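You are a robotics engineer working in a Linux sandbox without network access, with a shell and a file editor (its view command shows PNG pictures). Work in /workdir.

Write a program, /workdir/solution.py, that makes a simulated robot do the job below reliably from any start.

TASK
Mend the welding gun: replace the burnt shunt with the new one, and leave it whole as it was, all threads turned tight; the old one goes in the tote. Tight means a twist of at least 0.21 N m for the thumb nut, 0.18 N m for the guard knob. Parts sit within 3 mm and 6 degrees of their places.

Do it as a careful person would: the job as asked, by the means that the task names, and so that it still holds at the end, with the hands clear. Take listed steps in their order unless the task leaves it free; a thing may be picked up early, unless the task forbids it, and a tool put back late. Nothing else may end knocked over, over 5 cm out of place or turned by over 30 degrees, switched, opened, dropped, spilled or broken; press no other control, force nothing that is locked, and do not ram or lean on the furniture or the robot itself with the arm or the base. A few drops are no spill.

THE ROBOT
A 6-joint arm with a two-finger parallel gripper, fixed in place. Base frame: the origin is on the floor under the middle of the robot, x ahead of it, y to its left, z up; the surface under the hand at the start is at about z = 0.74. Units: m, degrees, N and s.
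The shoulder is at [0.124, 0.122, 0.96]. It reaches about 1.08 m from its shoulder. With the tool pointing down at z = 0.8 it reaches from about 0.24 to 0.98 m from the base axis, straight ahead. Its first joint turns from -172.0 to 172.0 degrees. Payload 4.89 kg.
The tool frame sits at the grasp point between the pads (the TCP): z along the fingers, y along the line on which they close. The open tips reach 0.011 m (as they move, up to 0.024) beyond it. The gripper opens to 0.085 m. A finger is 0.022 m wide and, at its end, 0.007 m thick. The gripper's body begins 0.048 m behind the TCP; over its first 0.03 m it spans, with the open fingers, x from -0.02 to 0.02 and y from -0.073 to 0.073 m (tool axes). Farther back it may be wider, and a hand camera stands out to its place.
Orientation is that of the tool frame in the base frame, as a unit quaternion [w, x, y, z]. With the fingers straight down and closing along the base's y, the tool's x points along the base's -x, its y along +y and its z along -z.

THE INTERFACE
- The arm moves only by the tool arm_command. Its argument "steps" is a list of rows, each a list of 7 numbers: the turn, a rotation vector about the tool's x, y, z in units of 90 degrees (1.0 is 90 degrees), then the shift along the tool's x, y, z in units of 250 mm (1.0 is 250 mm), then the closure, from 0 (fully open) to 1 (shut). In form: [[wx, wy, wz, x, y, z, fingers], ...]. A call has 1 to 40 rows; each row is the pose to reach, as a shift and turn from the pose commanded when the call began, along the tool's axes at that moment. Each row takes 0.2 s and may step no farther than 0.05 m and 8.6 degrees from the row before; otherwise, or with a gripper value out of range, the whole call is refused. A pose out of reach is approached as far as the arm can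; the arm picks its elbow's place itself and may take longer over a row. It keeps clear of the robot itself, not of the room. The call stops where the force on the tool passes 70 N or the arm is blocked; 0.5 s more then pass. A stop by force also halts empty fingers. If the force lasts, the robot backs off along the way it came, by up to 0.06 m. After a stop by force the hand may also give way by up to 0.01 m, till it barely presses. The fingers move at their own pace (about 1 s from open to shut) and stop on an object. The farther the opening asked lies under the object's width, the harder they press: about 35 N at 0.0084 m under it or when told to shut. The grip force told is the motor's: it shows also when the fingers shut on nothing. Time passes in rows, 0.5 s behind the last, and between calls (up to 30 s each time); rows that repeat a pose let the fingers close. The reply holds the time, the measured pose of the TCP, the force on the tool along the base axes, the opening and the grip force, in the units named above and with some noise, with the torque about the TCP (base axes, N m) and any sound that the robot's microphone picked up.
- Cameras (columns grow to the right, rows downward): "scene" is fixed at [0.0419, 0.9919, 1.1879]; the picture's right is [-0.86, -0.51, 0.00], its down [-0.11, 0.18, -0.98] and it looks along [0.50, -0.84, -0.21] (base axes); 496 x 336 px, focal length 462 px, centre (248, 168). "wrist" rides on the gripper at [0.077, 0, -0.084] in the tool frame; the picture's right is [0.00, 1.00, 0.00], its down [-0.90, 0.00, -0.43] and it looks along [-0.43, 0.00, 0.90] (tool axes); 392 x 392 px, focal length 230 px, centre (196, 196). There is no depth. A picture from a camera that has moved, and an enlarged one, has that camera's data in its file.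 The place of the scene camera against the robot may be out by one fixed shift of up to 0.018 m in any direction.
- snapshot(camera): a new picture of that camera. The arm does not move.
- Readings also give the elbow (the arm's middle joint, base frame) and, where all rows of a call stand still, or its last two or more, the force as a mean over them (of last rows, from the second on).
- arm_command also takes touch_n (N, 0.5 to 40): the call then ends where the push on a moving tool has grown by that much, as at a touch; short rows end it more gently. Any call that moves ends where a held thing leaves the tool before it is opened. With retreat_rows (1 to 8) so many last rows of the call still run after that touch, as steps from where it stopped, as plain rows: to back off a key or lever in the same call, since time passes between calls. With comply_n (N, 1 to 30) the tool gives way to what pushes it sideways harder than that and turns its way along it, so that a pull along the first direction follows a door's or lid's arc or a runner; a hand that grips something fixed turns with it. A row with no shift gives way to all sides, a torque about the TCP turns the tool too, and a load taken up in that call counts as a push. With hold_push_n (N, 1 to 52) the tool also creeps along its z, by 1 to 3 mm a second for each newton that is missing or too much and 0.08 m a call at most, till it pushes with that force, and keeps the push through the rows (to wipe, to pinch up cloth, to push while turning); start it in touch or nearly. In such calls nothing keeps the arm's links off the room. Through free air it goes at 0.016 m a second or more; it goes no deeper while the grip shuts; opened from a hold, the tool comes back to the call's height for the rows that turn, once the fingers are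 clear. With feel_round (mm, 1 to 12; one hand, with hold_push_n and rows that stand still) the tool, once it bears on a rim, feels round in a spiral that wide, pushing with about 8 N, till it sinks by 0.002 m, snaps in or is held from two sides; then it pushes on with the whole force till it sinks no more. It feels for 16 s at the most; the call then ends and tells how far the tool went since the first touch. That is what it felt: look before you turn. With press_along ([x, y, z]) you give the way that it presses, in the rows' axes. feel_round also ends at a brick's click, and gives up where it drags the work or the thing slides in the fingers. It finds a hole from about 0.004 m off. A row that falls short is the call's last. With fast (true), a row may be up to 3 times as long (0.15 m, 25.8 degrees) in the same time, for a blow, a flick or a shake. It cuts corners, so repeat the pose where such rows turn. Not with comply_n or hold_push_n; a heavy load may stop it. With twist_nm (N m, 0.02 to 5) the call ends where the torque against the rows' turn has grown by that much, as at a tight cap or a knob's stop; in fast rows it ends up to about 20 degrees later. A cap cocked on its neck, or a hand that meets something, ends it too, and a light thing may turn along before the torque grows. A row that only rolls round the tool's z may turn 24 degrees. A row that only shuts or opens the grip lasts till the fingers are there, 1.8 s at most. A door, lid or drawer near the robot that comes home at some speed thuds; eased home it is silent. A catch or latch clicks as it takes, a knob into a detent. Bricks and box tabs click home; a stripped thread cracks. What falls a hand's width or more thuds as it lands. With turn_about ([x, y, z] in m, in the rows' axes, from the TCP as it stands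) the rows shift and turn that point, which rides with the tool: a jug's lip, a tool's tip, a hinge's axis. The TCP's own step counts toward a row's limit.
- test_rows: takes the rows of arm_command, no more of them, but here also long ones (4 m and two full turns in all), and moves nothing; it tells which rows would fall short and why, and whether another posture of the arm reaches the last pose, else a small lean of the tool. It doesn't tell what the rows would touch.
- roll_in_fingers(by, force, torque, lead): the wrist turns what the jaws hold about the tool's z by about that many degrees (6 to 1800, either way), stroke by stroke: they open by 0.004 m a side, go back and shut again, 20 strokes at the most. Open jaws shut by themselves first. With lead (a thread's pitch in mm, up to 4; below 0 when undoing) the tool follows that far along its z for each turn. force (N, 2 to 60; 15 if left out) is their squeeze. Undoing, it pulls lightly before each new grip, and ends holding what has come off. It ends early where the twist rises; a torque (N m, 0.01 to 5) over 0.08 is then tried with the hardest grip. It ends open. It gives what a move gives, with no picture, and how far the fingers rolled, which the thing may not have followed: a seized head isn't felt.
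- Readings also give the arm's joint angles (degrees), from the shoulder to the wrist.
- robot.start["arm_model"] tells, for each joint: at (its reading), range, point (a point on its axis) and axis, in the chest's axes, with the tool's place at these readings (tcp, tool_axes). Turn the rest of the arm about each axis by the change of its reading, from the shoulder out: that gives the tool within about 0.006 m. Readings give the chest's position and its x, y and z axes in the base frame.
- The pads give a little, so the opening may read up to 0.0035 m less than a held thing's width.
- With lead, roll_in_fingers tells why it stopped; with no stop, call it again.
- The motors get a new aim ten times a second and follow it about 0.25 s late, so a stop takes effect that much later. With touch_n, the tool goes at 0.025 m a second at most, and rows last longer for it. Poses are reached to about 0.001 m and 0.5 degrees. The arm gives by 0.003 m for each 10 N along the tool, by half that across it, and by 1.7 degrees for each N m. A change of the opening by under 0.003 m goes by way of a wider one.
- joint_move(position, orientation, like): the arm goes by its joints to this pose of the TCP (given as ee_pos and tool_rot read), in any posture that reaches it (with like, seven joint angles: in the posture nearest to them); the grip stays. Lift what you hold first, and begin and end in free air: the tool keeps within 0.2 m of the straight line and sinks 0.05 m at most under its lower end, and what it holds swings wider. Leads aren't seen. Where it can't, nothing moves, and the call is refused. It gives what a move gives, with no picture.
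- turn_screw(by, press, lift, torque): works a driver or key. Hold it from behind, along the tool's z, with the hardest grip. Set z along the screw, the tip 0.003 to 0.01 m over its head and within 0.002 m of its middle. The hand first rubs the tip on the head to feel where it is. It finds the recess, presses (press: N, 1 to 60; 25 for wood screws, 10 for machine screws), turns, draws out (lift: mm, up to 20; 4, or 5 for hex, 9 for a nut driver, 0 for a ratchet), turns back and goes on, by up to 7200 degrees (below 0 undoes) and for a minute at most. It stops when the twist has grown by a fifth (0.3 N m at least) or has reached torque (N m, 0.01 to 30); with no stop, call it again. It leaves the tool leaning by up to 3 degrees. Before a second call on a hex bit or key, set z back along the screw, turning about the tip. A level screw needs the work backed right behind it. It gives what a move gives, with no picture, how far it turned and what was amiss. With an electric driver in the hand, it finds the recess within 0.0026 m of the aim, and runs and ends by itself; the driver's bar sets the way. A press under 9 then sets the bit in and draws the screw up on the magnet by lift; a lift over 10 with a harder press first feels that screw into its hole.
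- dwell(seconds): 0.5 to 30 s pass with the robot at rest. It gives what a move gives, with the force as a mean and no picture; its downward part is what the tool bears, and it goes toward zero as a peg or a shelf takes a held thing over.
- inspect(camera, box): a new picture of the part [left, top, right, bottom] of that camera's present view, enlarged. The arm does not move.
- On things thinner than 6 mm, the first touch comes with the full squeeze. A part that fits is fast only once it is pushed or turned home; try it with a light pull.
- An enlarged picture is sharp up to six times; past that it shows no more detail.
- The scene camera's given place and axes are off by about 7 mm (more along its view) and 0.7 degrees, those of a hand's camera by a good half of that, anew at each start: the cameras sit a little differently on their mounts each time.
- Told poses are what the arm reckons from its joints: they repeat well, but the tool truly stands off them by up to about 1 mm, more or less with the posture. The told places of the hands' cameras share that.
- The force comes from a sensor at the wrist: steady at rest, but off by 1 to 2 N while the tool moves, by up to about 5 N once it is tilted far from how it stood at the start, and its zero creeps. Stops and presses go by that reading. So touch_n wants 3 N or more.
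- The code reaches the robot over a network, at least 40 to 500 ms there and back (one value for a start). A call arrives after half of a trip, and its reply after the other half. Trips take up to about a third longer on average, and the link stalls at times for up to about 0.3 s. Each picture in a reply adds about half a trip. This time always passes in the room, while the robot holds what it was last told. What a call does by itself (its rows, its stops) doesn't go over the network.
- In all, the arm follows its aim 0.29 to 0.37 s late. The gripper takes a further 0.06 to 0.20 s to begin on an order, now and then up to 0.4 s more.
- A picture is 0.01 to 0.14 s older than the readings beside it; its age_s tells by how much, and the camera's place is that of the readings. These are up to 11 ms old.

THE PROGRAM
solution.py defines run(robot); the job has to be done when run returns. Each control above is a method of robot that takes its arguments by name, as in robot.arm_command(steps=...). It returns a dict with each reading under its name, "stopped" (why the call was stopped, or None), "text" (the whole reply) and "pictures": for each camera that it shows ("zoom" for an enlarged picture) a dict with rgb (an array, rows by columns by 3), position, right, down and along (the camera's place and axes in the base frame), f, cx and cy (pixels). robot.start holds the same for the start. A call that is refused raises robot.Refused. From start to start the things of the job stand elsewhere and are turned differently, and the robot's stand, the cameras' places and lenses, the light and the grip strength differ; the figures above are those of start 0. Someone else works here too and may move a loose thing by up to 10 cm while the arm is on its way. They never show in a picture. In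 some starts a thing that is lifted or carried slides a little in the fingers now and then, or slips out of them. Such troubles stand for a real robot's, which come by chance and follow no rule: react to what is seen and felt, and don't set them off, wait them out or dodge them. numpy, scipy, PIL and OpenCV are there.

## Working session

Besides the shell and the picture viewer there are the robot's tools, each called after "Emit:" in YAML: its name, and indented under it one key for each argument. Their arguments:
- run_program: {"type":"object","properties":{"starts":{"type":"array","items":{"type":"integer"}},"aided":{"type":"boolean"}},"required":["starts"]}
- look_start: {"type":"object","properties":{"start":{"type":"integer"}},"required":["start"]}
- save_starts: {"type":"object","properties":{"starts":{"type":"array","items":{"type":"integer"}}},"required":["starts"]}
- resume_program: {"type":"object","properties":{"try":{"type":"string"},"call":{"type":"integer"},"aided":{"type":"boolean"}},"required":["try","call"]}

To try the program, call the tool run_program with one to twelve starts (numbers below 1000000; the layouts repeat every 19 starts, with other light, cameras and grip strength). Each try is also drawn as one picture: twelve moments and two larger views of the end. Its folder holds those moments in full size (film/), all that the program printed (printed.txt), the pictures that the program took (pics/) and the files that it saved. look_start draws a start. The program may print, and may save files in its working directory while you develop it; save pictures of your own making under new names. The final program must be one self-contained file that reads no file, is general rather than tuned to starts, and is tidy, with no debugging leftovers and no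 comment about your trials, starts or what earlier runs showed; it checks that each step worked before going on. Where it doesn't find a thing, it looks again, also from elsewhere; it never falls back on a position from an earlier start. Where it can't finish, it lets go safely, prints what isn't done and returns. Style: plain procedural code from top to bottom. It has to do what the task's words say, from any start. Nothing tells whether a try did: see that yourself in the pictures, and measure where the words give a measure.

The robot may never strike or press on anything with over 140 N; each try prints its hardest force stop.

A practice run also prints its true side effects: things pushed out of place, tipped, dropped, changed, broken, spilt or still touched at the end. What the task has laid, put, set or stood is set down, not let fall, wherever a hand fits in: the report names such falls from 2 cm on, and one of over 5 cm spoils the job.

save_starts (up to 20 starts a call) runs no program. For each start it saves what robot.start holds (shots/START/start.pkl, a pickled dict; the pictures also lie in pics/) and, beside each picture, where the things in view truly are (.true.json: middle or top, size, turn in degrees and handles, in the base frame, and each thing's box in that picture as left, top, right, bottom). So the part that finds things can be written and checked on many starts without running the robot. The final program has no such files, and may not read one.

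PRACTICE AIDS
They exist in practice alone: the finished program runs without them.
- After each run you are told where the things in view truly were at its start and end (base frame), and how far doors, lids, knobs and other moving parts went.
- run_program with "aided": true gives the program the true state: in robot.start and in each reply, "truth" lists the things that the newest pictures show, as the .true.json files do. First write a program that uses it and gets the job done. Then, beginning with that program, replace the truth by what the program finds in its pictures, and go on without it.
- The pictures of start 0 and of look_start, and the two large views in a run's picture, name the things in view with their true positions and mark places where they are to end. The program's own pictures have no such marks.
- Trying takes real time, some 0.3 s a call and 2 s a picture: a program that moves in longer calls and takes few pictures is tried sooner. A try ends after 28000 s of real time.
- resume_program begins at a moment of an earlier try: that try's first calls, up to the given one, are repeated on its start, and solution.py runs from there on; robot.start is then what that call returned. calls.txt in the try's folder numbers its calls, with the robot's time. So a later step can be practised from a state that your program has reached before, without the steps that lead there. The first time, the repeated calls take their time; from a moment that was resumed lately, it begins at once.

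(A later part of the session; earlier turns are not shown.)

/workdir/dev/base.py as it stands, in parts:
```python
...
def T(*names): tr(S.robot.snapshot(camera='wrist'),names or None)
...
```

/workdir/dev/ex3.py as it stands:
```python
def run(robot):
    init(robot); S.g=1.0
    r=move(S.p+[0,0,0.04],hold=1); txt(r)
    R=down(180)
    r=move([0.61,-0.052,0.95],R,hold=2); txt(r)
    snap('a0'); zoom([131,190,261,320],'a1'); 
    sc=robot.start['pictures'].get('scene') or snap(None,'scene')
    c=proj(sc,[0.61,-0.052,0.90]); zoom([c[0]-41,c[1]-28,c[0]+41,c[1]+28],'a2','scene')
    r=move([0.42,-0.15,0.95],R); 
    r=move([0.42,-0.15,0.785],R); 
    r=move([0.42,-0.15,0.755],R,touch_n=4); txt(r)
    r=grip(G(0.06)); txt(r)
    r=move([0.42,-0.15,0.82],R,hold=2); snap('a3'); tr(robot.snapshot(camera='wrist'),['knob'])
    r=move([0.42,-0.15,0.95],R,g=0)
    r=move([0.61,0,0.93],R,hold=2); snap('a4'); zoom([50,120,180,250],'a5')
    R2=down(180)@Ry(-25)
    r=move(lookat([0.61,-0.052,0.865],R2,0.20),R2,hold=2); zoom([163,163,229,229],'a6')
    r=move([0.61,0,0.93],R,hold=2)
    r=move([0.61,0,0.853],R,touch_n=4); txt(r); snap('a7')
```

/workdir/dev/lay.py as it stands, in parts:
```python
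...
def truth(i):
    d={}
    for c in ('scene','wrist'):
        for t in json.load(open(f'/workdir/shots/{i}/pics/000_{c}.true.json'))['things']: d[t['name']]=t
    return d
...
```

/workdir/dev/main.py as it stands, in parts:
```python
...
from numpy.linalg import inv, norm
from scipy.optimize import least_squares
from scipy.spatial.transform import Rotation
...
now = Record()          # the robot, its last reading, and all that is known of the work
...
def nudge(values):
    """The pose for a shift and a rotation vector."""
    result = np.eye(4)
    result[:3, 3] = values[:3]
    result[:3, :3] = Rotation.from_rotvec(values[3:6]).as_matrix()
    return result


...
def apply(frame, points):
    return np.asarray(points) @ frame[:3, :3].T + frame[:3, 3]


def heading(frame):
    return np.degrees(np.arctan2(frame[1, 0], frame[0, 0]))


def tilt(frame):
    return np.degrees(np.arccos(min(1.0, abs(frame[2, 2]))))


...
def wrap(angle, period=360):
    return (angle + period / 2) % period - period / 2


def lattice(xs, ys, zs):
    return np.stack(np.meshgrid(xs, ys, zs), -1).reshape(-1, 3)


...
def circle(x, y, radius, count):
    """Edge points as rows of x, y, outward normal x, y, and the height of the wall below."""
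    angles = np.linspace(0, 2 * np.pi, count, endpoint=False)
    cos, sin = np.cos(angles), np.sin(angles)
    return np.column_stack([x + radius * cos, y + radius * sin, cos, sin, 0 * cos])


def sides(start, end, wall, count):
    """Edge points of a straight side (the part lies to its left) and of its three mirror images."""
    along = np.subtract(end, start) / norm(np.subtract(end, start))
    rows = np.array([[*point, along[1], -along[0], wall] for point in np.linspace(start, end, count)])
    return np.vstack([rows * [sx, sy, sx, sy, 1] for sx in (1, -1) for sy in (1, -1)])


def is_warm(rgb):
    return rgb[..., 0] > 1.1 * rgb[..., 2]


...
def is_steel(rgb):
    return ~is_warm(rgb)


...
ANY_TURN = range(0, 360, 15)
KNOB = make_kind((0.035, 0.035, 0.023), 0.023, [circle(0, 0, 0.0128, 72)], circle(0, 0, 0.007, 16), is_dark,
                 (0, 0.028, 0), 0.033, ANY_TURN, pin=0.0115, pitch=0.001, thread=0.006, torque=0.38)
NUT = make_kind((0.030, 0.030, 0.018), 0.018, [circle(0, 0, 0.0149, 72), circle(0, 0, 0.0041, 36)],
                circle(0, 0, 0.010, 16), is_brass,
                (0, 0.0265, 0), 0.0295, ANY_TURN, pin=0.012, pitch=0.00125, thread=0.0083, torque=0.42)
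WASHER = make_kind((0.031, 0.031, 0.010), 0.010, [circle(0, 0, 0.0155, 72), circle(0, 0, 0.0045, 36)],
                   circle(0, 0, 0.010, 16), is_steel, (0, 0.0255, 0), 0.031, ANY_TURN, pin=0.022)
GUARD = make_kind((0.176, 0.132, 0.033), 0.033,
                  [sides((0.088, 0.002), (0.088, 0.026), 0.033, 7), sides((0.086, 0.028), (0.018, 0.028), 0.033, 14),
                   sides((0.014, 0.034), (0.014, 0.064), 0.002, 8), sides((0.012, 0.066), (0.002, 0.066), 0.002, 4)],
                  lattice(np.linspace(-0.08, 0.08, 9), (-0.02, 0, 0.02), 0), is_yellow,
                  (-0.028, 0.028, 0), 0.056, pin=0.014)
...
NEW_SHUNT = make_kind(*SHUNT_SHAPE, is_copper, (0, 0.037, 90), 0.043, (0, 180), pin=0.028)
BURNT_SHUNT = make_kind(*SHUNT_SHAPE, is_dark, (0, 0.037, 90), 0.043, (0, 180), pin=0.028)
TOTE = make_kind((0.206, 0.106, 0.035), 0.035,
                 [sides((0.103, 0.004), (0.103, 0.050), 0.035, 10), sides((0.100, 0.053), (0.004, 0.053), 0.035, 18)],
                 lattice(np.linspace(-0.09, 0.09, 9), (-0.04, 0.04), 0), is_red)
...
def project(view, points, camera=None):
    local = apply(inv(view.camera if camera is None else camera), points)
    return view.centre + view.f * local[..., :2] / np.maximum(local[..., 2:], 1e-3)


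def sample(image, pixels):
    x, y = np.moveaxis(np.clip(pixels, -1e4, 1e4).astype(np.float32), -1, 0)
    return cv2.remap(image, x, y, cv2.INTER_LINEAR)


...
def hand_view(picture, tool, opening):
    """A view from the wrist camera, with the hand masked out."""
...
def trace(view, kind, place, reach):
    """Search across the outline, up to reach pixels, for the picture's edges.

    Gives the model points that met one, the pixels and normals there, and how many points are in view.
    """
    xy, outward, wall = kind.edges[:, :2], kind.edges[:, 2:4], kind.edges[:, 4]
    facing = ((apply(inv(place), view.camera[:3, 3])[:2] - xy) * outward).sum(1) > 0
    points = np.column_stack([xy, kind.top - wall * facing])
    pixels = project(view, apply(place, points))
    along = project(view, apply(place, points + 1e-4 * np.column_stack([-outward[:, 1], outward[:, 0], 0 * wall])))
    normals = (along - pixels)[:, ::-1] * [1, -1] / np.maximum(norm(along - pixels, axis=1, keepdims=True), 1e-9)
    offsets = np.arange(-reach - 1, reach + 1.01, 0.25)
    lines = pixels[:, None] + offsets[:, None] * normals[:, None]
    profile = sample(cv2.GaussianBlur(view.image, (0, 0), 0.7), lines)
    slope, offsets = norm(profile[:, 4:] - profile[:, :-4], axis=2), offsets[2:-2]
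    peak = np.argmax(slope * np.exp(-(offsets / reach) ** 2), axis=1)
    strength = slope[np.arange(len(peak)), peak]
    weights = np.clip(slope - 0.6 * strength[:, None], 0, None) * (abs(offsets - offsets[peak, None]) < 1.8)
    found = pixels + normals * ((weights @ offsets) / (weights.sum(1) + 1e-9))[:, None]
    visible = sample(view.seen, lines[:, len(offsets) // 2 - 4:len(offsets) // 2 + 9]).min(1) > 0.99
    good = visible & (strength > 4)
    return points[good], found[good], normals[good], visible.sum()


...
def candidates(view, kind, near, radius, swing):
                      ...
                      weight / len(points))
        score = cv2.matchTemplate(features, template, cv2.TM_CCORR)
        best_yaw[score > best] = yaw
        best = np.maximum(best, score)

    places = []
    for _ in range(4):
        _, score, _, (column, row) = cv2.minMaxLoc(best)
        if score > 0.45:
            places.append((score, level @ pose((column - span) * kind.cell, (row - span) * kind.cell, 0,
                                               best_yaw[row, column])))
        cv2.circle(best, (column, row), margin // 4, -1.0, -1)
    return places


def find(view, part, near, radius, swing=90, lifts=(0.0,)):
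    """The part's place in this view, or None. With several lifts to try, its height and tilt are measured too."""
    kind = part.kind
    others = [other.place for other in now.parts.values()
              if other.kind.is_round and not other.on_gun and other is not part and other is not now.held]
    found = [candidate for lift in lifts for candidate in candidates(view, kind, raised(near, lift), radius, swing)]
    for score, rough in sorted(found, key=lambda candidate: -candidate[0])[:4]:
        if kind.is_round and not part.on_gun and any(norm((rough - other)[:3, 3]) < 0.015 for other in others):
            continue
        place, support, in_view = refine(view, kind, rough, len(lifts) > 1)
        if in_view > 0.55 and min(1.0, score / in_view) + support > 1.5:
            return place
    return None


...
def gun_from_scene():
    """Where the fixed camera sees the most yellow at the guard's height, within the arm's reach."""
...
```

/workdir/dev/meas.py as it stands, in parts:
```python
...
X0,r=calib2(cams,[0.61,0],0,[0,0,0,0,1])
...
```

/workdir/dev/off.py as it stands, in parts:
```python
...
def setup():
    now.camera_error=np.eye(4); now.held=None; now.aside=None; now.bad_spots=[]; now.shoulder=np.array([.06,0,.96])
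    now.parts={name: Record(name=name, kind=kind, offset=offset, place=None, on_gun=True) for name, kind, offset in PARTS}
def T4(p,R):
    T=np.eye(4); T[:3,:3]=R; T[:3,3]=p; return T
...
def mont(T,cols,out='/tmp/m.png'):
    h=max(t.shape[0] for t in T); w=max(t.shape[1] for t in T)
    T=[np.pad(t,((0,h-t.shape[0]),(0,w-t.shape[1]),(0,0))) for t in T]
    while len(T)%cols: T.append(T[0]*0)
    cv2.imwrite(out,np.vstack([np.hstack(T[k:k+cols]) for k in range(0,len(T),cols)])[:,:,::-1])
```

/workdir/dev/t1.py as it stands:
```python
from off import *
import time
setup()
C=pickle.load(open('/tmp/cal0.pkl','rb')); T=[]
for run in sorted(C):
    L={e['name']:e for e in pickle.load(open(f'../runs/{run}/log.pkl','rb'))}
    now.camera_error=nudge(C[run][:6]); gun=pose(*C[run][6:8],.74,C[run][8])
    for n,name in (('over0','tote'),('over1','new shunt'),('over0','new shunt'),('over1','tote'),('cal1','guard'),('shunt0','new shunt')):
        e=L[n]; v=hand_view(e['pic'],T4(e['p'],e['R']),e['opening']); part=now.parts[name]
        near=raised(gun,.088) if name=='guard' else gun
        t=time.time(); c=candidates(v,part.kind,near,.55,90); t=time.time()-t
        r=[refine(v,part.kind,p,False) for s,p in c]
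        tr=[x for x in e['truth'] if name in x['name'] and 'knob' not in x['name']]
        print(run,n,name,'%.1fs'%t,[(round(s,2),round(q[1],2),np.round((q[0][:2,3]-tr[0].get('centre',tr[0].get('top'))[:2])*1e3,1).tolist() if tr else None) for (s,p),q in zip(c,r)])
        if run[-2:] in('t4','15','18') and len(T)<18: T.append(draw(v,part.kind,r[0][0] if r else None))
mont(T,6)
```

View /tmp/m.png

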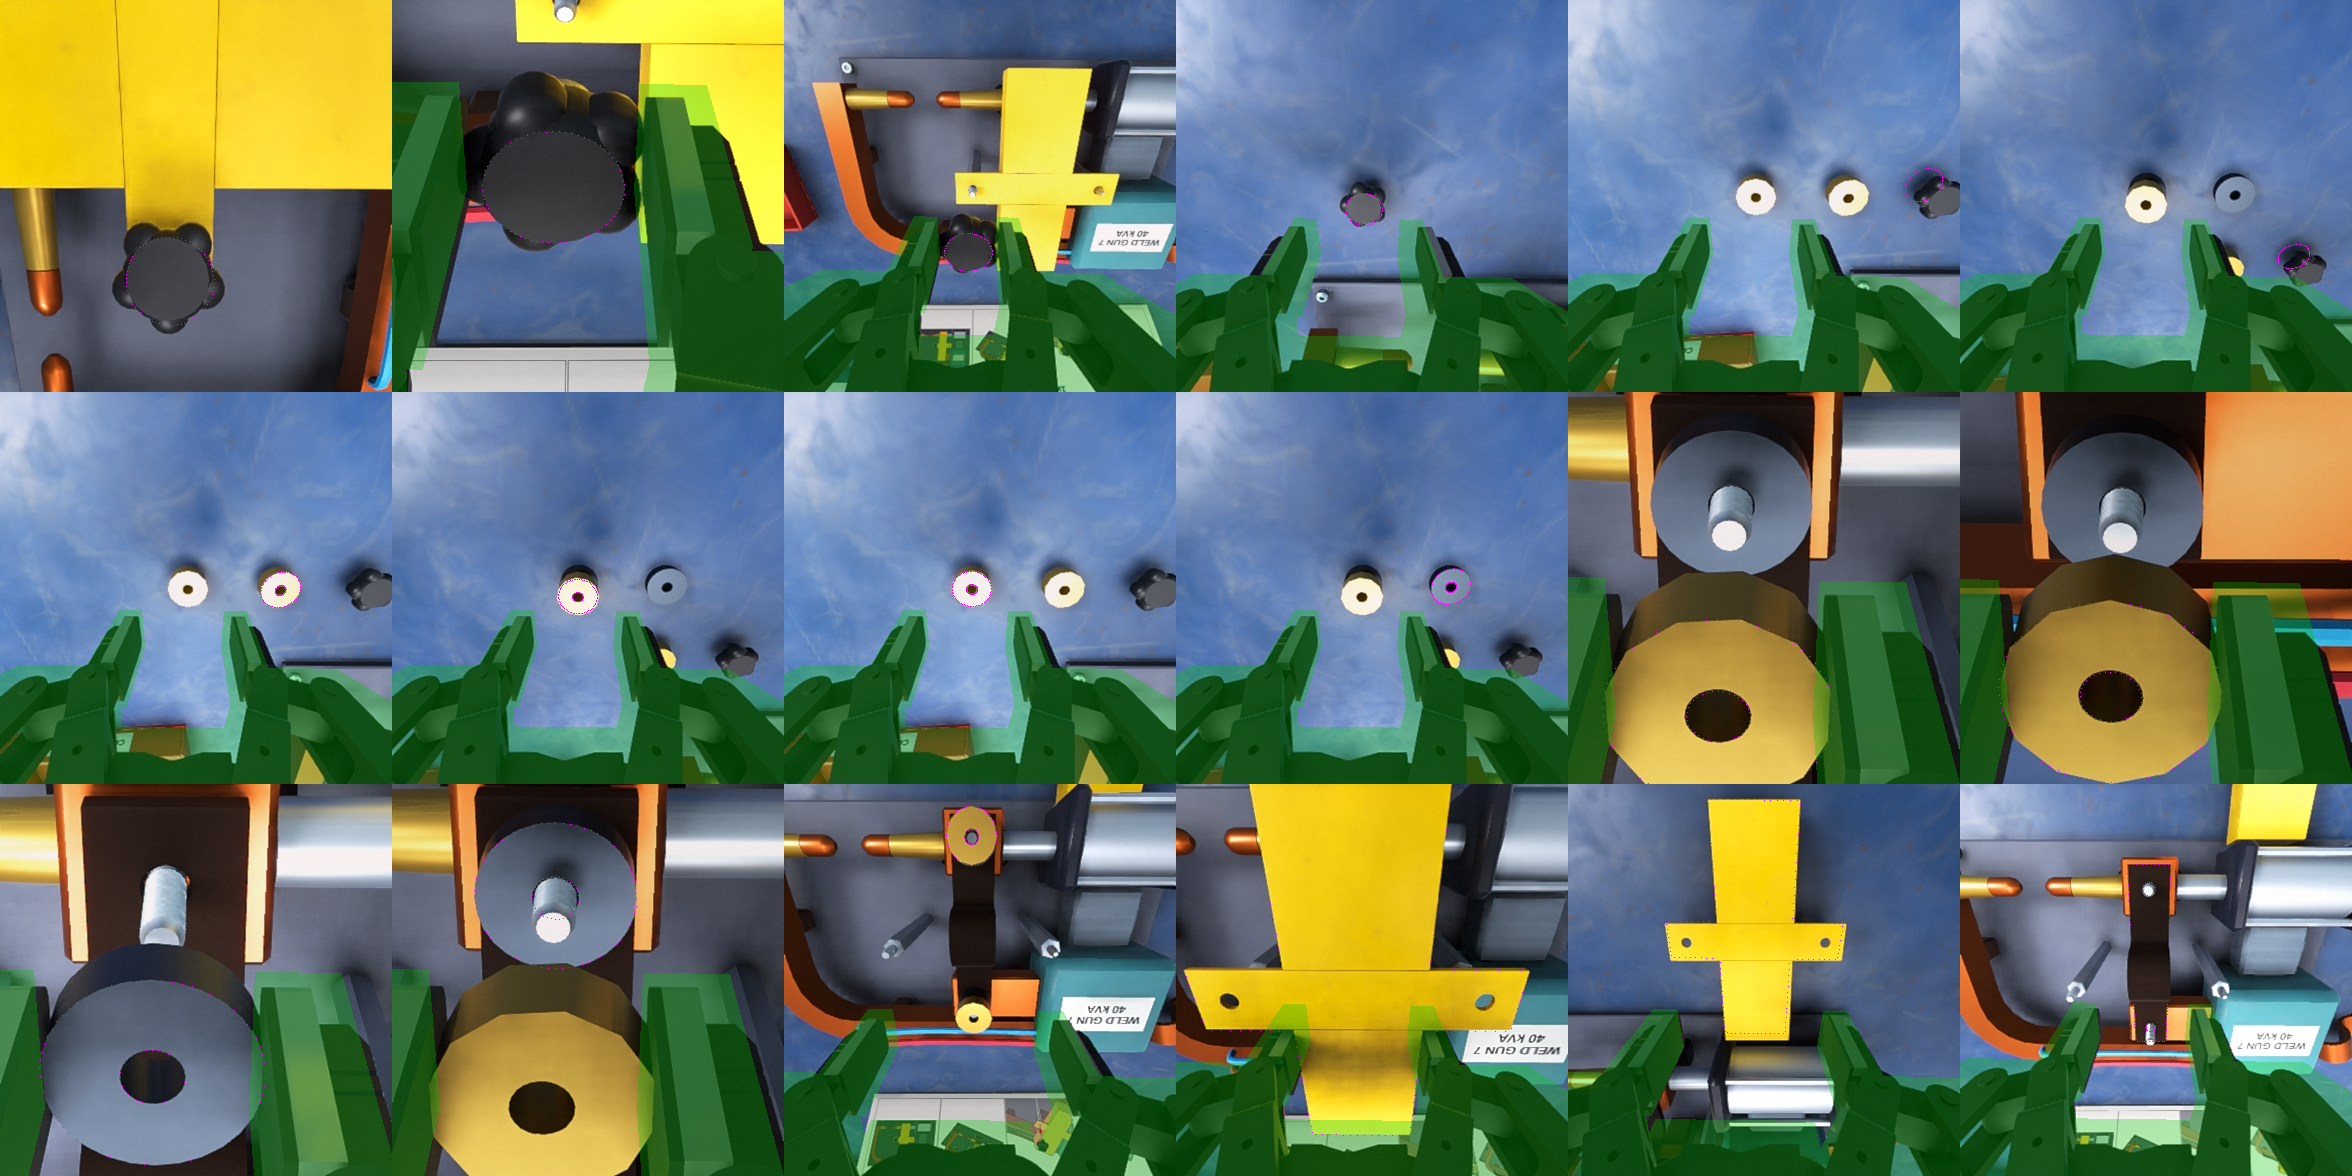

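```bash
cd /workdir/dev; grep -n "a0\|a1\|0.88\|0.9" ex3.py | head -20; cat > t4.py <<'E'
from off import *
import meas
setup(); now.camera_error=nudge(meas.X0[:6]); T=[]
def V(run,n,op):
    pic,p,R=pickle.load(open(f'/workdir/runs/{run}_start0/{n}.pkl','rb')); t=T4(p,R); return hand_view(pic,t,op),t
for run,n,c in (('002','g2z',(.61,-.052,.884)),('002','g1z',(.61,-.052,.884)),('002','g3z',(.61,-.052,.884)),('004','a1',None),('004','a3',0),('006','n0_2',1)):
    v,t=V(run,n,.03)
    if c is None: c=apply(t,(0,0,.005)); print(t[:3,3])
    elif c==0: c=(*t[:2,3],.763)
    elif c==1: c=(t[0,3],t[1,3]+.07,.763)
    ax=np.arange(-.025,.025,.0001); im=sample(v.image,project(v,lattice(ax,ax,0)+c).reshape(500,500,2))
    im=np.clip(im*2.2,0,255).astype('u1'); im[::50,::4]=(0,255,0); im[::4,::50]=(0,255,0); T.append(im)
mont(T,3)
E
python t4.py; grep -n knob ../runs/004_start0/printed.txt | head
```

```text
5:    r=move([0.61,-0.052,0.95],R,hold=2); txt(r)
6:    snap('a0'); zoom([131,190,261,320],'a1'); 
8:    c=proj(sc,[0.61,-0.052,0.90]); zoom([c[0]-41,c[1]-28,c[0]+41,c[1]+28],'a2','scene')
9:    r=move([0.42,-0.15,0.95],R); 
14:    r=move([0.42,-0.15,0.95],R,g=0)
15:    r=move([0.61,0,0.93],R,hold=2); snap('a4'); zoom([50,120,180,250],'a5')
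18:    r=move([0.61,0,0.93],R,hold=2)
[ 0.6095 -0.052   0.9503]
5:     {'name': 'guard knob', 'centre': [0.42, -0.15, 0.751], 'size': [0.034, 0.032, 0.023], 'yaw': -90.0, 'tilt': 0, 'foot_top_z': [0.74, 0.763]}
```

View /tmp/m.png

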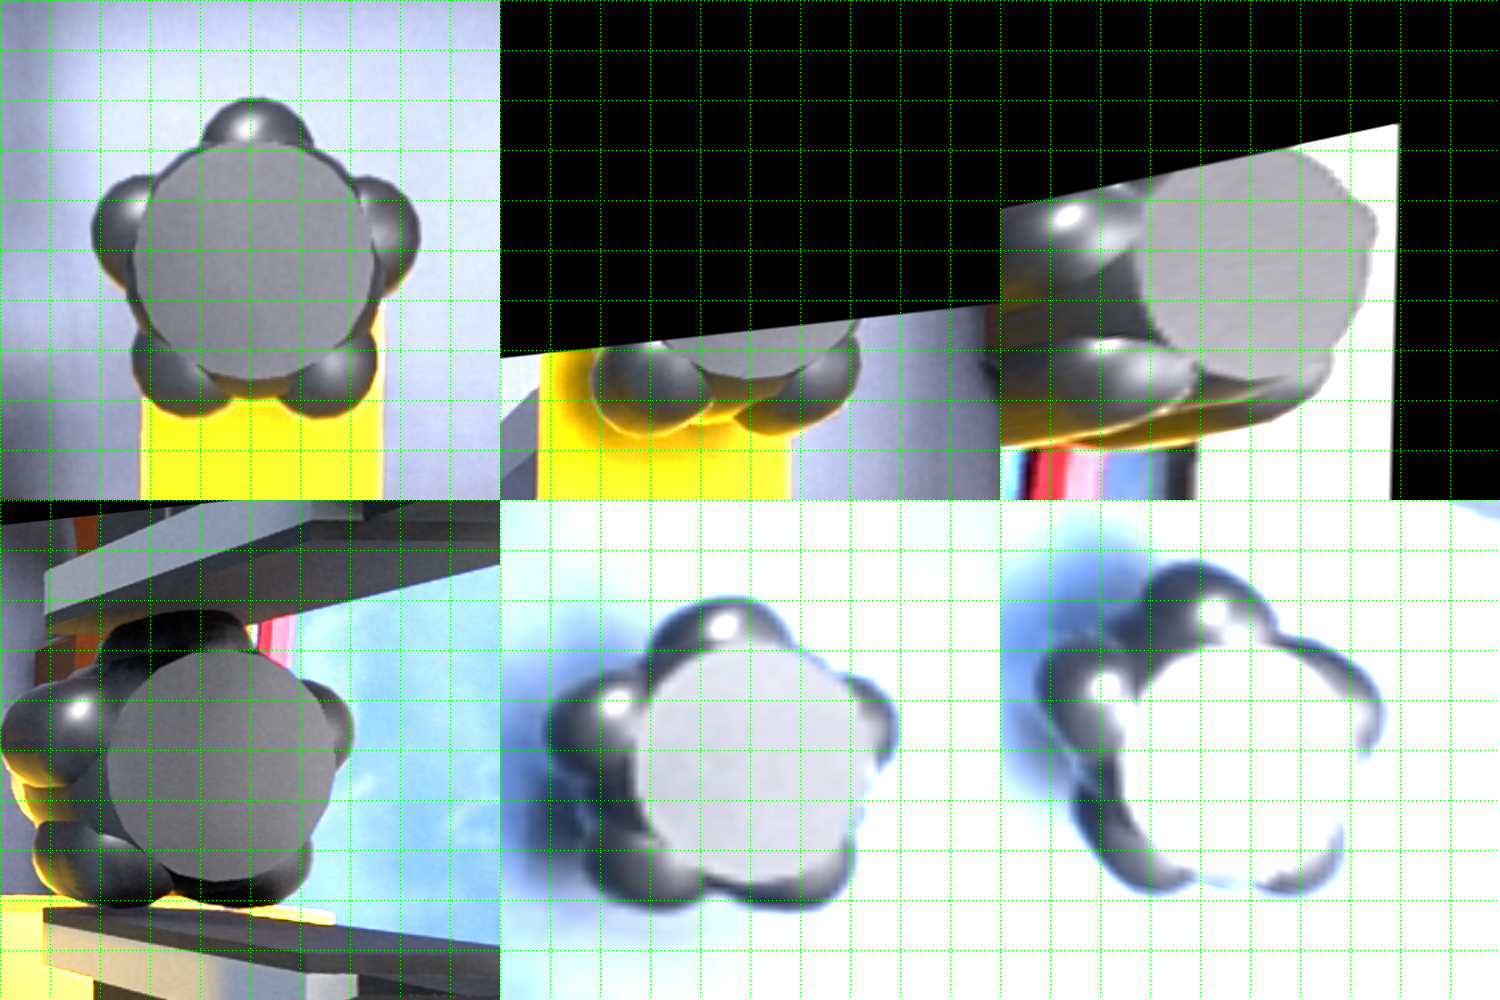

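```bash
cd /workdir/dev; python - <<'E'
s=open('main.py').read()
s=s.replace("[circle(0, 0, 0.0128, 72)], circle(0, 0, 0.007, 16), is_dark,","[circle(0, 0, 0.012, 72)], circle(0, 0, 0.009, 16), is_grey,")
s=s.replace('''    return ~is_warm(rgb)
''','''    return rgb[..., 2] > 1.03 * rgb[..., 0]


def is_grey(rgb):
    return (np.ptp(rgb, axis=-1) < 0.2 * rgb.max(-1) + 8) & (rgb.max(-1) < 170)
''')
s=s.replace('''[sides((0.088, 0.002), (0.088, 0.026), 0.033, 7), sides((0.086, 0.028), (0.018, 0.028), 0.033, 14),
                   sides((0.014, 0.034), (0.014, 0.064), 0.002, 8), sides((0.012, 0.066), (0.002, 0.066), 0.002, 4)],''','''[sides((0.088, 0.002), (0.088, 0.026), 0.033, 6), sides((0.084, 0.028), (0.018, 0.028), 0.033, 12),
                   sides((0.014, 0.034), (0.014, 0.064), 0.002, 12), sides((0.012, 0.066), (0.001, 0.066), 0.002, 6)],''')
s=s.replace('''    peak = np.argmax(slope * np.exp(-(offsets / reach) ** 2), axis=1)
    strength = slope[np.arange(len(peak)), peak]
''','''    crests = slope * (slope >= maximum_filter1d(slope, 9, axis=1))
    crests[:, [0, -1]] = 0.0
    peak = np.argmax(crests / (crests + 20) * np.exp(-(offsets / reach) ** 2), axis=1)
    strength = crests[np.arange(len(peak)), peak]
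''')
s=s.replace("from scipy.optimize","from scipy.ndimage import maximum_filter1d\nfrom scipy.optimize")
s=s.replace("        if score > 0.45:","        if score > 0.4:")
s=s.replace("min(1.0, score / in_view) + support > 1.5:","min(1.0, score / in_view) + support > (1.3 if radius < 0.02 else 1.55):")
open('main.py','w').write(s)
E
python t3.py; sed -i 's/r=\[refine(v,part.kind,p,False) for s,p in c\]/c=c[:2]; r=[refine(v,part.kind,p,False) for s,p in c]/; s/(round(s,2),round(q\[1\],2),/(round(s,2),round(float(q[1]),2),round(float(q[2]),2),/; s/for run in sorted(C):/for run in sorted(C)[::3]:/' t1.py; python t1.py
cat > harness.py <<'E'


# ================= development harness (never part of the final file) =================
import pickle as _pk
_LOG = []
class _Proxy:
    def __init__(self, robot):
        self._r = robot; self.start = robot.start; self.Refused = robot.Refused; self.truth = robot.start.get("truth"); self.n = 0
    def __getattr__(self, name):
        f = getattr(self._r, name)
        def call(**kw):
            r = f(**kw); self.n += 1
            if r.get("truth"): self.truth = r["truth"]
            if "ee_pos" in r:
                o = {k: v for k, v in kw.items() if k != "steps"}
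                extra = [l for l in r["text"].split("\n") if not l.startswith(("time_s", "ee_pos", "tool_rot", "force", "mean force", "wrist_t", "opening", "grip_f", "joint", "elbow", "chest"))]
                q = r["tool_rot"]; R = Rotation.from_quat([*q[1:], q[0]]).as_matrix()
                print(f"   #{self.n} t{r['time_s']:.0f} {name[:4]}{len(kw.get('steps', []))} {o or ''} p{r['ee_pos']} h{heading(R):.1f} tl{tilt(R):.1f} j7 {r['joint angles'][6]} F{r.get('mean force', r['force'])} Tz{r['wrist_torque'][2]} o{r['opening']}", " | ".join(extra)[:260])
            return r
        return call
def _truth(kind, place):
    key = {id(KNOB): "knob", id(NUT): "nut", id(WASHER): "washer", id(GUARD): "shunt guard", id(NEW_SHUNT): "new shunt", id(BURNT_SHUNT): "burnt", id(TOTE): "tote"}[id(kind)]
    out = []
    for t in now.robot.truth or []:
        if key in t["name"]:
            c = np.array(t.get("centre", t.get("top")), float); c[2] = t["foot_top_z"][0] if "foot_top_z" in t else c[2] - 0.004
            out.append((norm(c - place[:3, 3]), np.round((place[:3, 3] - c) * 1e3, 1).tolist(), round(float(wrap(heading(place) - t["yaw"] - (0 if kind is TOTE else 90), 180)), 1), t.get("tilt")))
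    return min(out)[1:] if out else None
_refine, _candidates, _hand_view, _run, _calibrate, _measure_hold = refine, candidates, hand_view, run, calibrate, measure_hold
def hand_view(picture, tool, opening):
    _LOG.append(dict(n=now.robot.n, pic=picture, tool=tool, opening=opening, error=now.camera_error, truth=now.robot.truth, fits=[]))
    return _hand_view(picture, tool, opening)
def candidates(view, kind, near, radius, swing):
    c = _candidates(view, kind, near, radius, swing); now.scores = [round(s, 2) for s, _ in c] + getattr(now, "scores", []); return c
def refine(view, kind, place, free):
    r = _refine(view, kind, place, free)
    name = [k for k, v in globals().items() if v is kind and k.isupper()][0]
    _LOG[-1]["fits"].append((name, r[0]))
    print(f"   @{len(_LOG) - 1} {name} free={free} scores{sorted(now.scores)[::-1][:3]} sup{r[1]:.2f} vis{r[2]:.2f} at{np.round(r[0][:3, 3], 4).tolist()} h{heading(r[0]):.1f} tl{tilt(r[0]):.1f} err{_truth(kind, r[0])}")
    now.scores = []
    return r
def calibrate():
    v = _calibrate(); e = now.camera_error
    print("   CAL", np.round(e[:3, 3] * 1e3, 1), np.round(Rotation.from_matrix(e[:3, :3]).as_rotvec(degrees=True), 2), "gun", np.round(now.gun[:3, 3], 4), round(heading(now.gun), 2), _truth(GUARD, now.parts["guard"].seat))
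    return v
def measure_hold(part):
    _measure_hold(part); d = now.hold @ inv(part.kind.hold)
    print("   HOLD", part.name, np.round((now.hold - part.kind.hold)[:3, 3] * 1e3, 1), np.round(Rotation.from_matrix(d[:3, :3]).as_rotvec(degrees=True), 1))
def run(robot):
    try:
        _run(_Proxy(robot))
    finally:
        _pk.dump(_LOG, open("log.pkl", "wb"))
E
cat > build.sh <<'E'
#!/bin/sh
cd /workdir/dev
if [ "$1" = final ]; then cp main.py ../solution.py; else cat main.py harness.py > ../solution.py; fi
python -m py_compile ../solution.py && rm -rf ../__pycache__
E
chmod +x build.sh; ./build.sh
cat > t5.py <<'E'
from off import *
from lay import truth
setup()
for i in range(19):
    s=pickle.load(open(f'/workdir/shots/{i}/start.pkl','rb'))
    now.robot=Record(snapshot=lambda camera:s)
    print(i,np.round(gun_from_scene()-truth(i)['shunt guard']['centre'][:2],3),end='; ')
E
python t5.py
```

```text
002 g2z [(0.64, 0.94, 1.0, [0.3, 0.9, 0.0], 0.0), (0.56, 0.32, 1.0, [-0.5, 7.8, 0.0], 0.0), (0.52, 0.18, 1.0, [-5.9, 3.1, 0.0], 0.0)]
004 a1 [(0.75, 0.89, 1.0, [-0.6, 0.9, -3.3], 1.5), (0.75, 0.89, 1.0, [-0.6, 0.9, -3.3], 1.5)]
004 a0 [(0.71, 0.81, 1.0, [-1.2, 1.2, -2.3], 1.1), (0.71, 0.82, 1.0, [-1.2, 1.2, -2.4], 1.0)]
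004 a3 [(0.79, 0.78, 1.0, [0.4, 1.2, 0.0], 0.0), (0.53, 0.33, 1.0, [-10.3, 3.6, 0.0], 0.0), (0.5, 0.51, 0.88, [81.3, -32.3, 0.0], 0.0)]
006 n1_2 [(0.56, 0.32, 1.0, [-9.2, 128.5, 0.0], 0.0), (0.55, 0.71, 0.76, [-1.2, 141.3, 0.0], 0.0), (0.54, 0.39, 1.0, [0.9, 135.2, 0.0], 0.0)]
007 n1_2 [(0.54, 0.42, 1.0, [61.1, 140.7, 0.0], 0.0), (0.53, 0.79, 0.72, [69.6, 140.9, 0.0], 0.0), (0.53, 0.43, 0.9, [59.2, 128.7, 0.0], 0.0)]
006 n1_2 [(0.98, 1.0, 1.0, [-0.6, 71.2, 0.0], 0.0), (0.97, 1.0, 1.0, [-0.5, 0.7, 0.0], 0.0), (0.47, 0.41, 1.0, [-9.4, 64.4, 0.0], 0.0)]
007 n1_2 [(0.96, 0.33, 1.0, [5.5, -0.9, 0.0], 0.0), (0.61, 1.0, 1.0, [-3.6, 66.5, 0.0], 0.0), (0.44, 0.39, 1.0, [-5.9, 0.0, 0.0], 0.0)]
006 n1_2 [(0.68, 1.0, 1.0, [3.2, 74.5, 0.0], 0.0), (0.67, 0.99, 1.0, [3.3, 0.4, 0.0], 0.0), (0.59, 0.46, 1.0, [-7.0, 134.9, 0.0], 0.0)]
007 n1_2 [(0.94, 1.0, 1.0, [0.1, 69.5, 0.0], 0.0), (0.62, 0.33, 1.0, [9.6, -1.3, 0.0], 0.0), (0.57, 0.33, 1.0, [-6.8, 65.0, 0.0], 0.0)]
006 n0_1 [(0.69, 1.0, 0.63, [-1.1, 1.5, 0.9], 0.2), (0.68, 1.0, 0.63, [-1.2, 1.5, 1.0], 0.3)]
006 n1_1 [(0.77, 0.99, 0.8, [-1.4, 1.2, -3.4], 1.0), (0.76, 1.0, 0.8, [-1.4, 1.2, -3.4], 1.0)]
007 n0_1 [(0.79, 0.99, 0.82, [0.3, 1.3, -0.2], 0.8), (0.78, 0.99, 0.82, [0.3, 1.3, -0.2], 0.8)]
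006 n0_1 [(0.81, 0.87, 1.0, [-0.3, 1.1, 0.0], 0.0), (0.47, 0.21, 0.91, [-8.8, 1.1, 0.0], 0.0), (0.45, 0.31, 1.0, [5.0, 1.1, 0.0], 0.0)]
005 a3 [(0.95, 0.94, 1.0, [-0.3, 0.4, 0.0], 0.0)]
005 a1 [(0.56, 0.87, 0.65, [-1.0, 1.0, -0.5], 0.2), (0.53, 0.8, 0.65, [-0.2, 1.0, -0.5], 0.1)]
005 a2 [(0.94, 0.39, 1.0, [-26.4, 1.7, 0.0], 0.0), (0.59, 0.31, 1.0, [3.1, 2.0, 0.0], 0.0), (0.49, 0.34, 0.9, [47.7, -0.4, 0.0], 0.0)]
007 w0 [(0.76, 0.87, 1.0, [-0.0, 0.9, 0.0], 0.0)]
012_start1 over0 tote 2.4s [(0.89, 0.97, 0.89, [-2.3, -1.0]), (0.73, 0.74, 1.0, [-35.6, 6.9])]
012_start1 over1 new shunt 3.2s [(0.96, 1.0, 1.0, [0.1, -0.0]), (0.6, 0.63, 1.0, [377.2, -199.6])]
012_start1 over0 new shunt 2.9s [(0.63, 0.73, 1.0, [252.6, -75.9]), (0.6, 0.58, 1.0, [581.0, -356.4])]
012_start1 over1 tote 2.0s [(0.42, 0.58, 1.0, [-395.2, 272.3]), (0.4, 0.41, 0.96, [-258.8, 211.5])]
012_start1 cal1 guard 4.5s [(0.85, 0.88, 1.0, [-0.1, -0.3]), (0.53, 0.45, 1.0, [-20.2, -20.5])]
012_start1 shunt0 new shunt 3.1s [(0.96, 1.0, 1.0, [0.1, -0.6]), (0.43, 0.43, 1.0, [12.3, 15.5])]
012_start17 over0 tote 2.2s [(0.96, 0.88, 1.0, [-5.1, -2.6]), (0.7, 0.66, 1.0, [-30.0, 6.6])]
012_start17 over1 new shunt 3.1s [(0.93, 1.0, 1.0, [0.1, -0.2]), (0.56, 0.65, 1.0, [258.4, -392.7])]
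012_start17 over0 new shunt 3.2s [(0.6, 0.38, 1.0, [207.5, -479.9]), (0.56, 0.43, 1.0, [281.8, -208.7])]
012_start17 over1 tote 2.2s [(0.45, 0.62, 1.0, [99.2, 588.2]), (0.44, 0.68, 1.0, [-207.1, 396.9])]
012_start17 cal1 guard 4.6s [(0.85, 0.87, 1.0, [-0.9, -0.2]), (0.53, 0.42, 1.0, [-29.5, -0.2])]
012_start17 shunt0 new shunt 3.0s [(0.94, 0.97, 1.0, [-0.2, -0.6]), (0.41, 0.25, 1.0, [-10.5, 16.5])]
012_start4 over0 tote 2.1s [(0.86, 0.86, 0.9, [-1.8, 0.8]), (0.72, 0.69, 0.96, [-32.3, 4.5])]
012_start4 over1 new shunt 2.7s [(0.92, 1.0, 1.0, [-0.1, -0.3]), (0.6, 0.58, 1.0, [152.3, -300.2])]
012_start4 over0 new shunt 2.7s [(0.61, 0.42, 1.0, [108.9, -388.9]), (0.56, 0.75, 1.0, [150.7, -125.9])]
012_start4 over1 tote 2.0s [(0.44, 0.56, 1.0, [-96.7, 476.1])]
012_start4 cal1 guard 4.2s [(0.86, 0.85, 1.0, [-0.6, -0.2]), (0.52, 0.4, 1.0, [-29.1, -0.2])]
012_start4 shunt0 new shunt 2.9s [(0.93, 1.0, 1.0, [-0.5, -0.5]), (0.44, 0.43, 0.85, [-7.7, -26.1])]
012_start9 over0 tote 1.9s [(0.97, 0.97, 1.0, [-4.0, 1.9]), (0.63, 0.66, 1.0, [-21.2, 35.4])]
012_start9 over1 new shunt 2.8s [(0.94, 0.92, 1.0, [-1.5, -0.4]), (0.6, 0.55, 1.0, [202.5, -331.4])]
012_start9 over0 new shunt 2.8s [(0.61, 0.39, 1.0, [230.7, -423.2]), (0.52, 0.34, 0.97, [114.5, -246.3])]
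012_start9 over1 tote 2.0s []
012_start9 cal1 guard 4.1s [(0.85, 0.88, 1.0, [-1.4, 0.6]), (0.56, 0.44, 1.0, [-21.5, -19.5])]
012_start9 shunt0 new shunt 2.9s [(0.96, 0.99, 1.0, [-1.0, 0.2]), (0.43, 0.31, 1.0, [18.5, -0.7])]
0 [-0.02  0.04]; 1 [-0.011 -0.032]; 2 [-0.027  0.028]; 3 [0.    0.015]; 4 [ 0.   -0.01]; 5 [-0.011 -0.003]; 6 [-0.01  0.02]; 7 [-0.007 -0.003]; 8 [-0.006 -0.002]; 9 [-0.007 -0.032]; 10 [-0.032  0.002]; 11 [-0.021 -0.038]; 12 [-0.007 -0.007]; 13 [-0.002 -0.102]; 14 [0.008 0.003]; 15 [0.006 0.031]; 16 [-0.003 -0.052]; 17 [-0.065 -0.075]; 18 [-0.075 -0.085]; 
```

Emit:
run_program:
  starts: [0]
  aided: true

```text
start 0: the program ran to its end; ended at 82 s after 44 calls; force stops 0; side effects: none; picture: runs/014_start0/film.png
truly, at the start (base frame, m): new shunt middle [0.738, 0.238, 0.761], turned 24.0 degrees; pressure washer middle [0.545, 0.0, 0.821], turned -90.0 degrees; shunt guard middle [0.61, 0.0, 0.844], turned -90.0 degrees; guard knob middle [0.61, -0.052, 0.872], turned -90.0 degrees; burnt shunt middle [0.61, 0.0, 0.831], turned -90.0 degrees; tote top [0.665, -0.395, 0.744], turned -85.0 degrees
truly, at the end (base frame, m): new shunt middle [0.738, 0.238, 0.761], turned 24.0 degrees; pressure washer middle [0.545, 0.0, 0.821], turned -90.0 degrees; shunt guard middle [0.61, 0.0, 0.844], turned -90.0 degrees; guard knob middle [0.61, -0.052, 0.872], turned -90.0 degrees; burnt shunt middle [0.61, 0.0, 0.831], turned -90.0 degrees; tote top [0.665, -0.395, 0.744], turned -85.0 degrees
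h119.7 tl0.2 j7 40.8 F[0.01, 0.27, 0.13] Tz-0.01 o0.0501 
   @9 KNOB free=False scores[0.6, 0.53, 0.5] sup0.26 vis1.00 at[0.6133, -0.055, 0.8611] h180.0 tl0.0 err([3.3, -3.0, 0.1], -0.0, 0)
   @9 KNOB free=False scores[] sup0.31 vis1.00 at[0.6045, -0.0497, 0.8611] h180.0 tl0.0 err([-5.5, 2.3, 0.1], -0.0, 0)
   @9 KNOB free=False scores[] sup0.32 vis1.00 at[0.6077, -0.0424, 0.8611] h180.0 tl0.0 err([-2.3, 9.6, 0.1], -0.0, 0)
   @9 KNOB free=False scores[] sup0.00 vis0.00 at[0.6175, -0.0474, 0.8611] h180.0 tl0.0 err([7.5, 4.6, 0.1], -0.0, 0)
Trying again: the knob is not seen on the gun.
   #38 t74 arm_3  p[0.6102, -0.0515, 0.9168] h120.3 tl0.5 j7 40.2 F[-0.09, -0.36, 0.05] Tz0.0 o0.0501 
   @10 KNOB free=False scores[0.59, 0.53, 0.5] sup0.31 vis1.00 at[0.6125, -0.0545, 0.8611] h180.0 tl0.0 err([2.5, -2.5, 0.1], -0.0, 0)
   @10 KNOB free=False scores[] sup0.28 vis1.00 at[0.6043, -0.0494, 0.8611] h180.0 tl0.0 err([-5.7, 2.6, 0.1], -0.0, 0)
   @10 KNOB free=False scores[] sup0.29 vis1.00 at[0.6075, -0.0422, 0.8611] h180.0 tl0.0 err([-2.5, 9.8, 0.1], -0.0, 0)
   @10 KNOB free=False scores[] sup0.19 vis1.00 at[0.6171, -0.0471, 0.8611] h180.0 tl0.0 err([7.1, 4.9, 0.1], -0.0, 0)
Trying again: the knob is not seen on the gun.
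   #40 t76 arm_3  p[0.6101, -0.0525, 0.9162] h119.9 tl0.3 j7 40.7 F[-0.14, -0.15, 0.3] Tz0.01 o0.0501 
   @11 KNOB free=False scores[0.61, 0.55, 0.49] sup0.24 vis1.00 at[0.6134, -0.0552, 0.8611] h180.0 tl0.0 err([3.4, -3.2, 0.1], -0.0, 0)
   @11 KNOB free=False scores[] sup0.28 vis1.00 at[0.6043, -0.0494, 0.8611] h180.0 tl0.0 err([-5.7, 2.6, 0.1], -0.0, 0)
   @11 KNOB free=False scores[] sup0.35 vis1.00 at[0.6076, -0.042, 0.8611] h180.0 tl0.0 err([-2.4, 10.0, 0.1], -0.0, 0)
   @11 KNOB free=False scores[] sup0.25 vis1.00 at[0.6193, -0.063, 0.8611] h180.0 tl0.0 err([9.3, -11.0, 0.1], -0.0, 0)
Stopped: the knob is not seen on the gun. Not done: take off the knob; take off the guard; take off the front nut; take off the rear nut; take off the front washer; take off the rear washer; lay the burnt shunt in the tote; fit the new shunt; fit the rear washer; fit the front washer; fit the rear nut; fit the front nut; fit the guard; fit the knob.
   #42 t78 arm_6  p[0.6097, -0.052, 1.04] h119.9 tl0.3 j7 40.7 F[-0.21, 0.24, 0.34] Tz-0.02 o0.0501 
   #43 t81 arm_10  p[0.5607, 0.0011, 1.0401] h-179.9 tl0.1 j7 -15.5 F[-0.22, -0.42, 0.19] Tz-0.01 o0.0501 
   #44 t82 arm_3  p[0.5597, 0.0004, 1.0401] h180.0 tl0.1 j7 -15.5 F[0.02, -0.17, 0.03] Tz-0.01 o0.0501
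```

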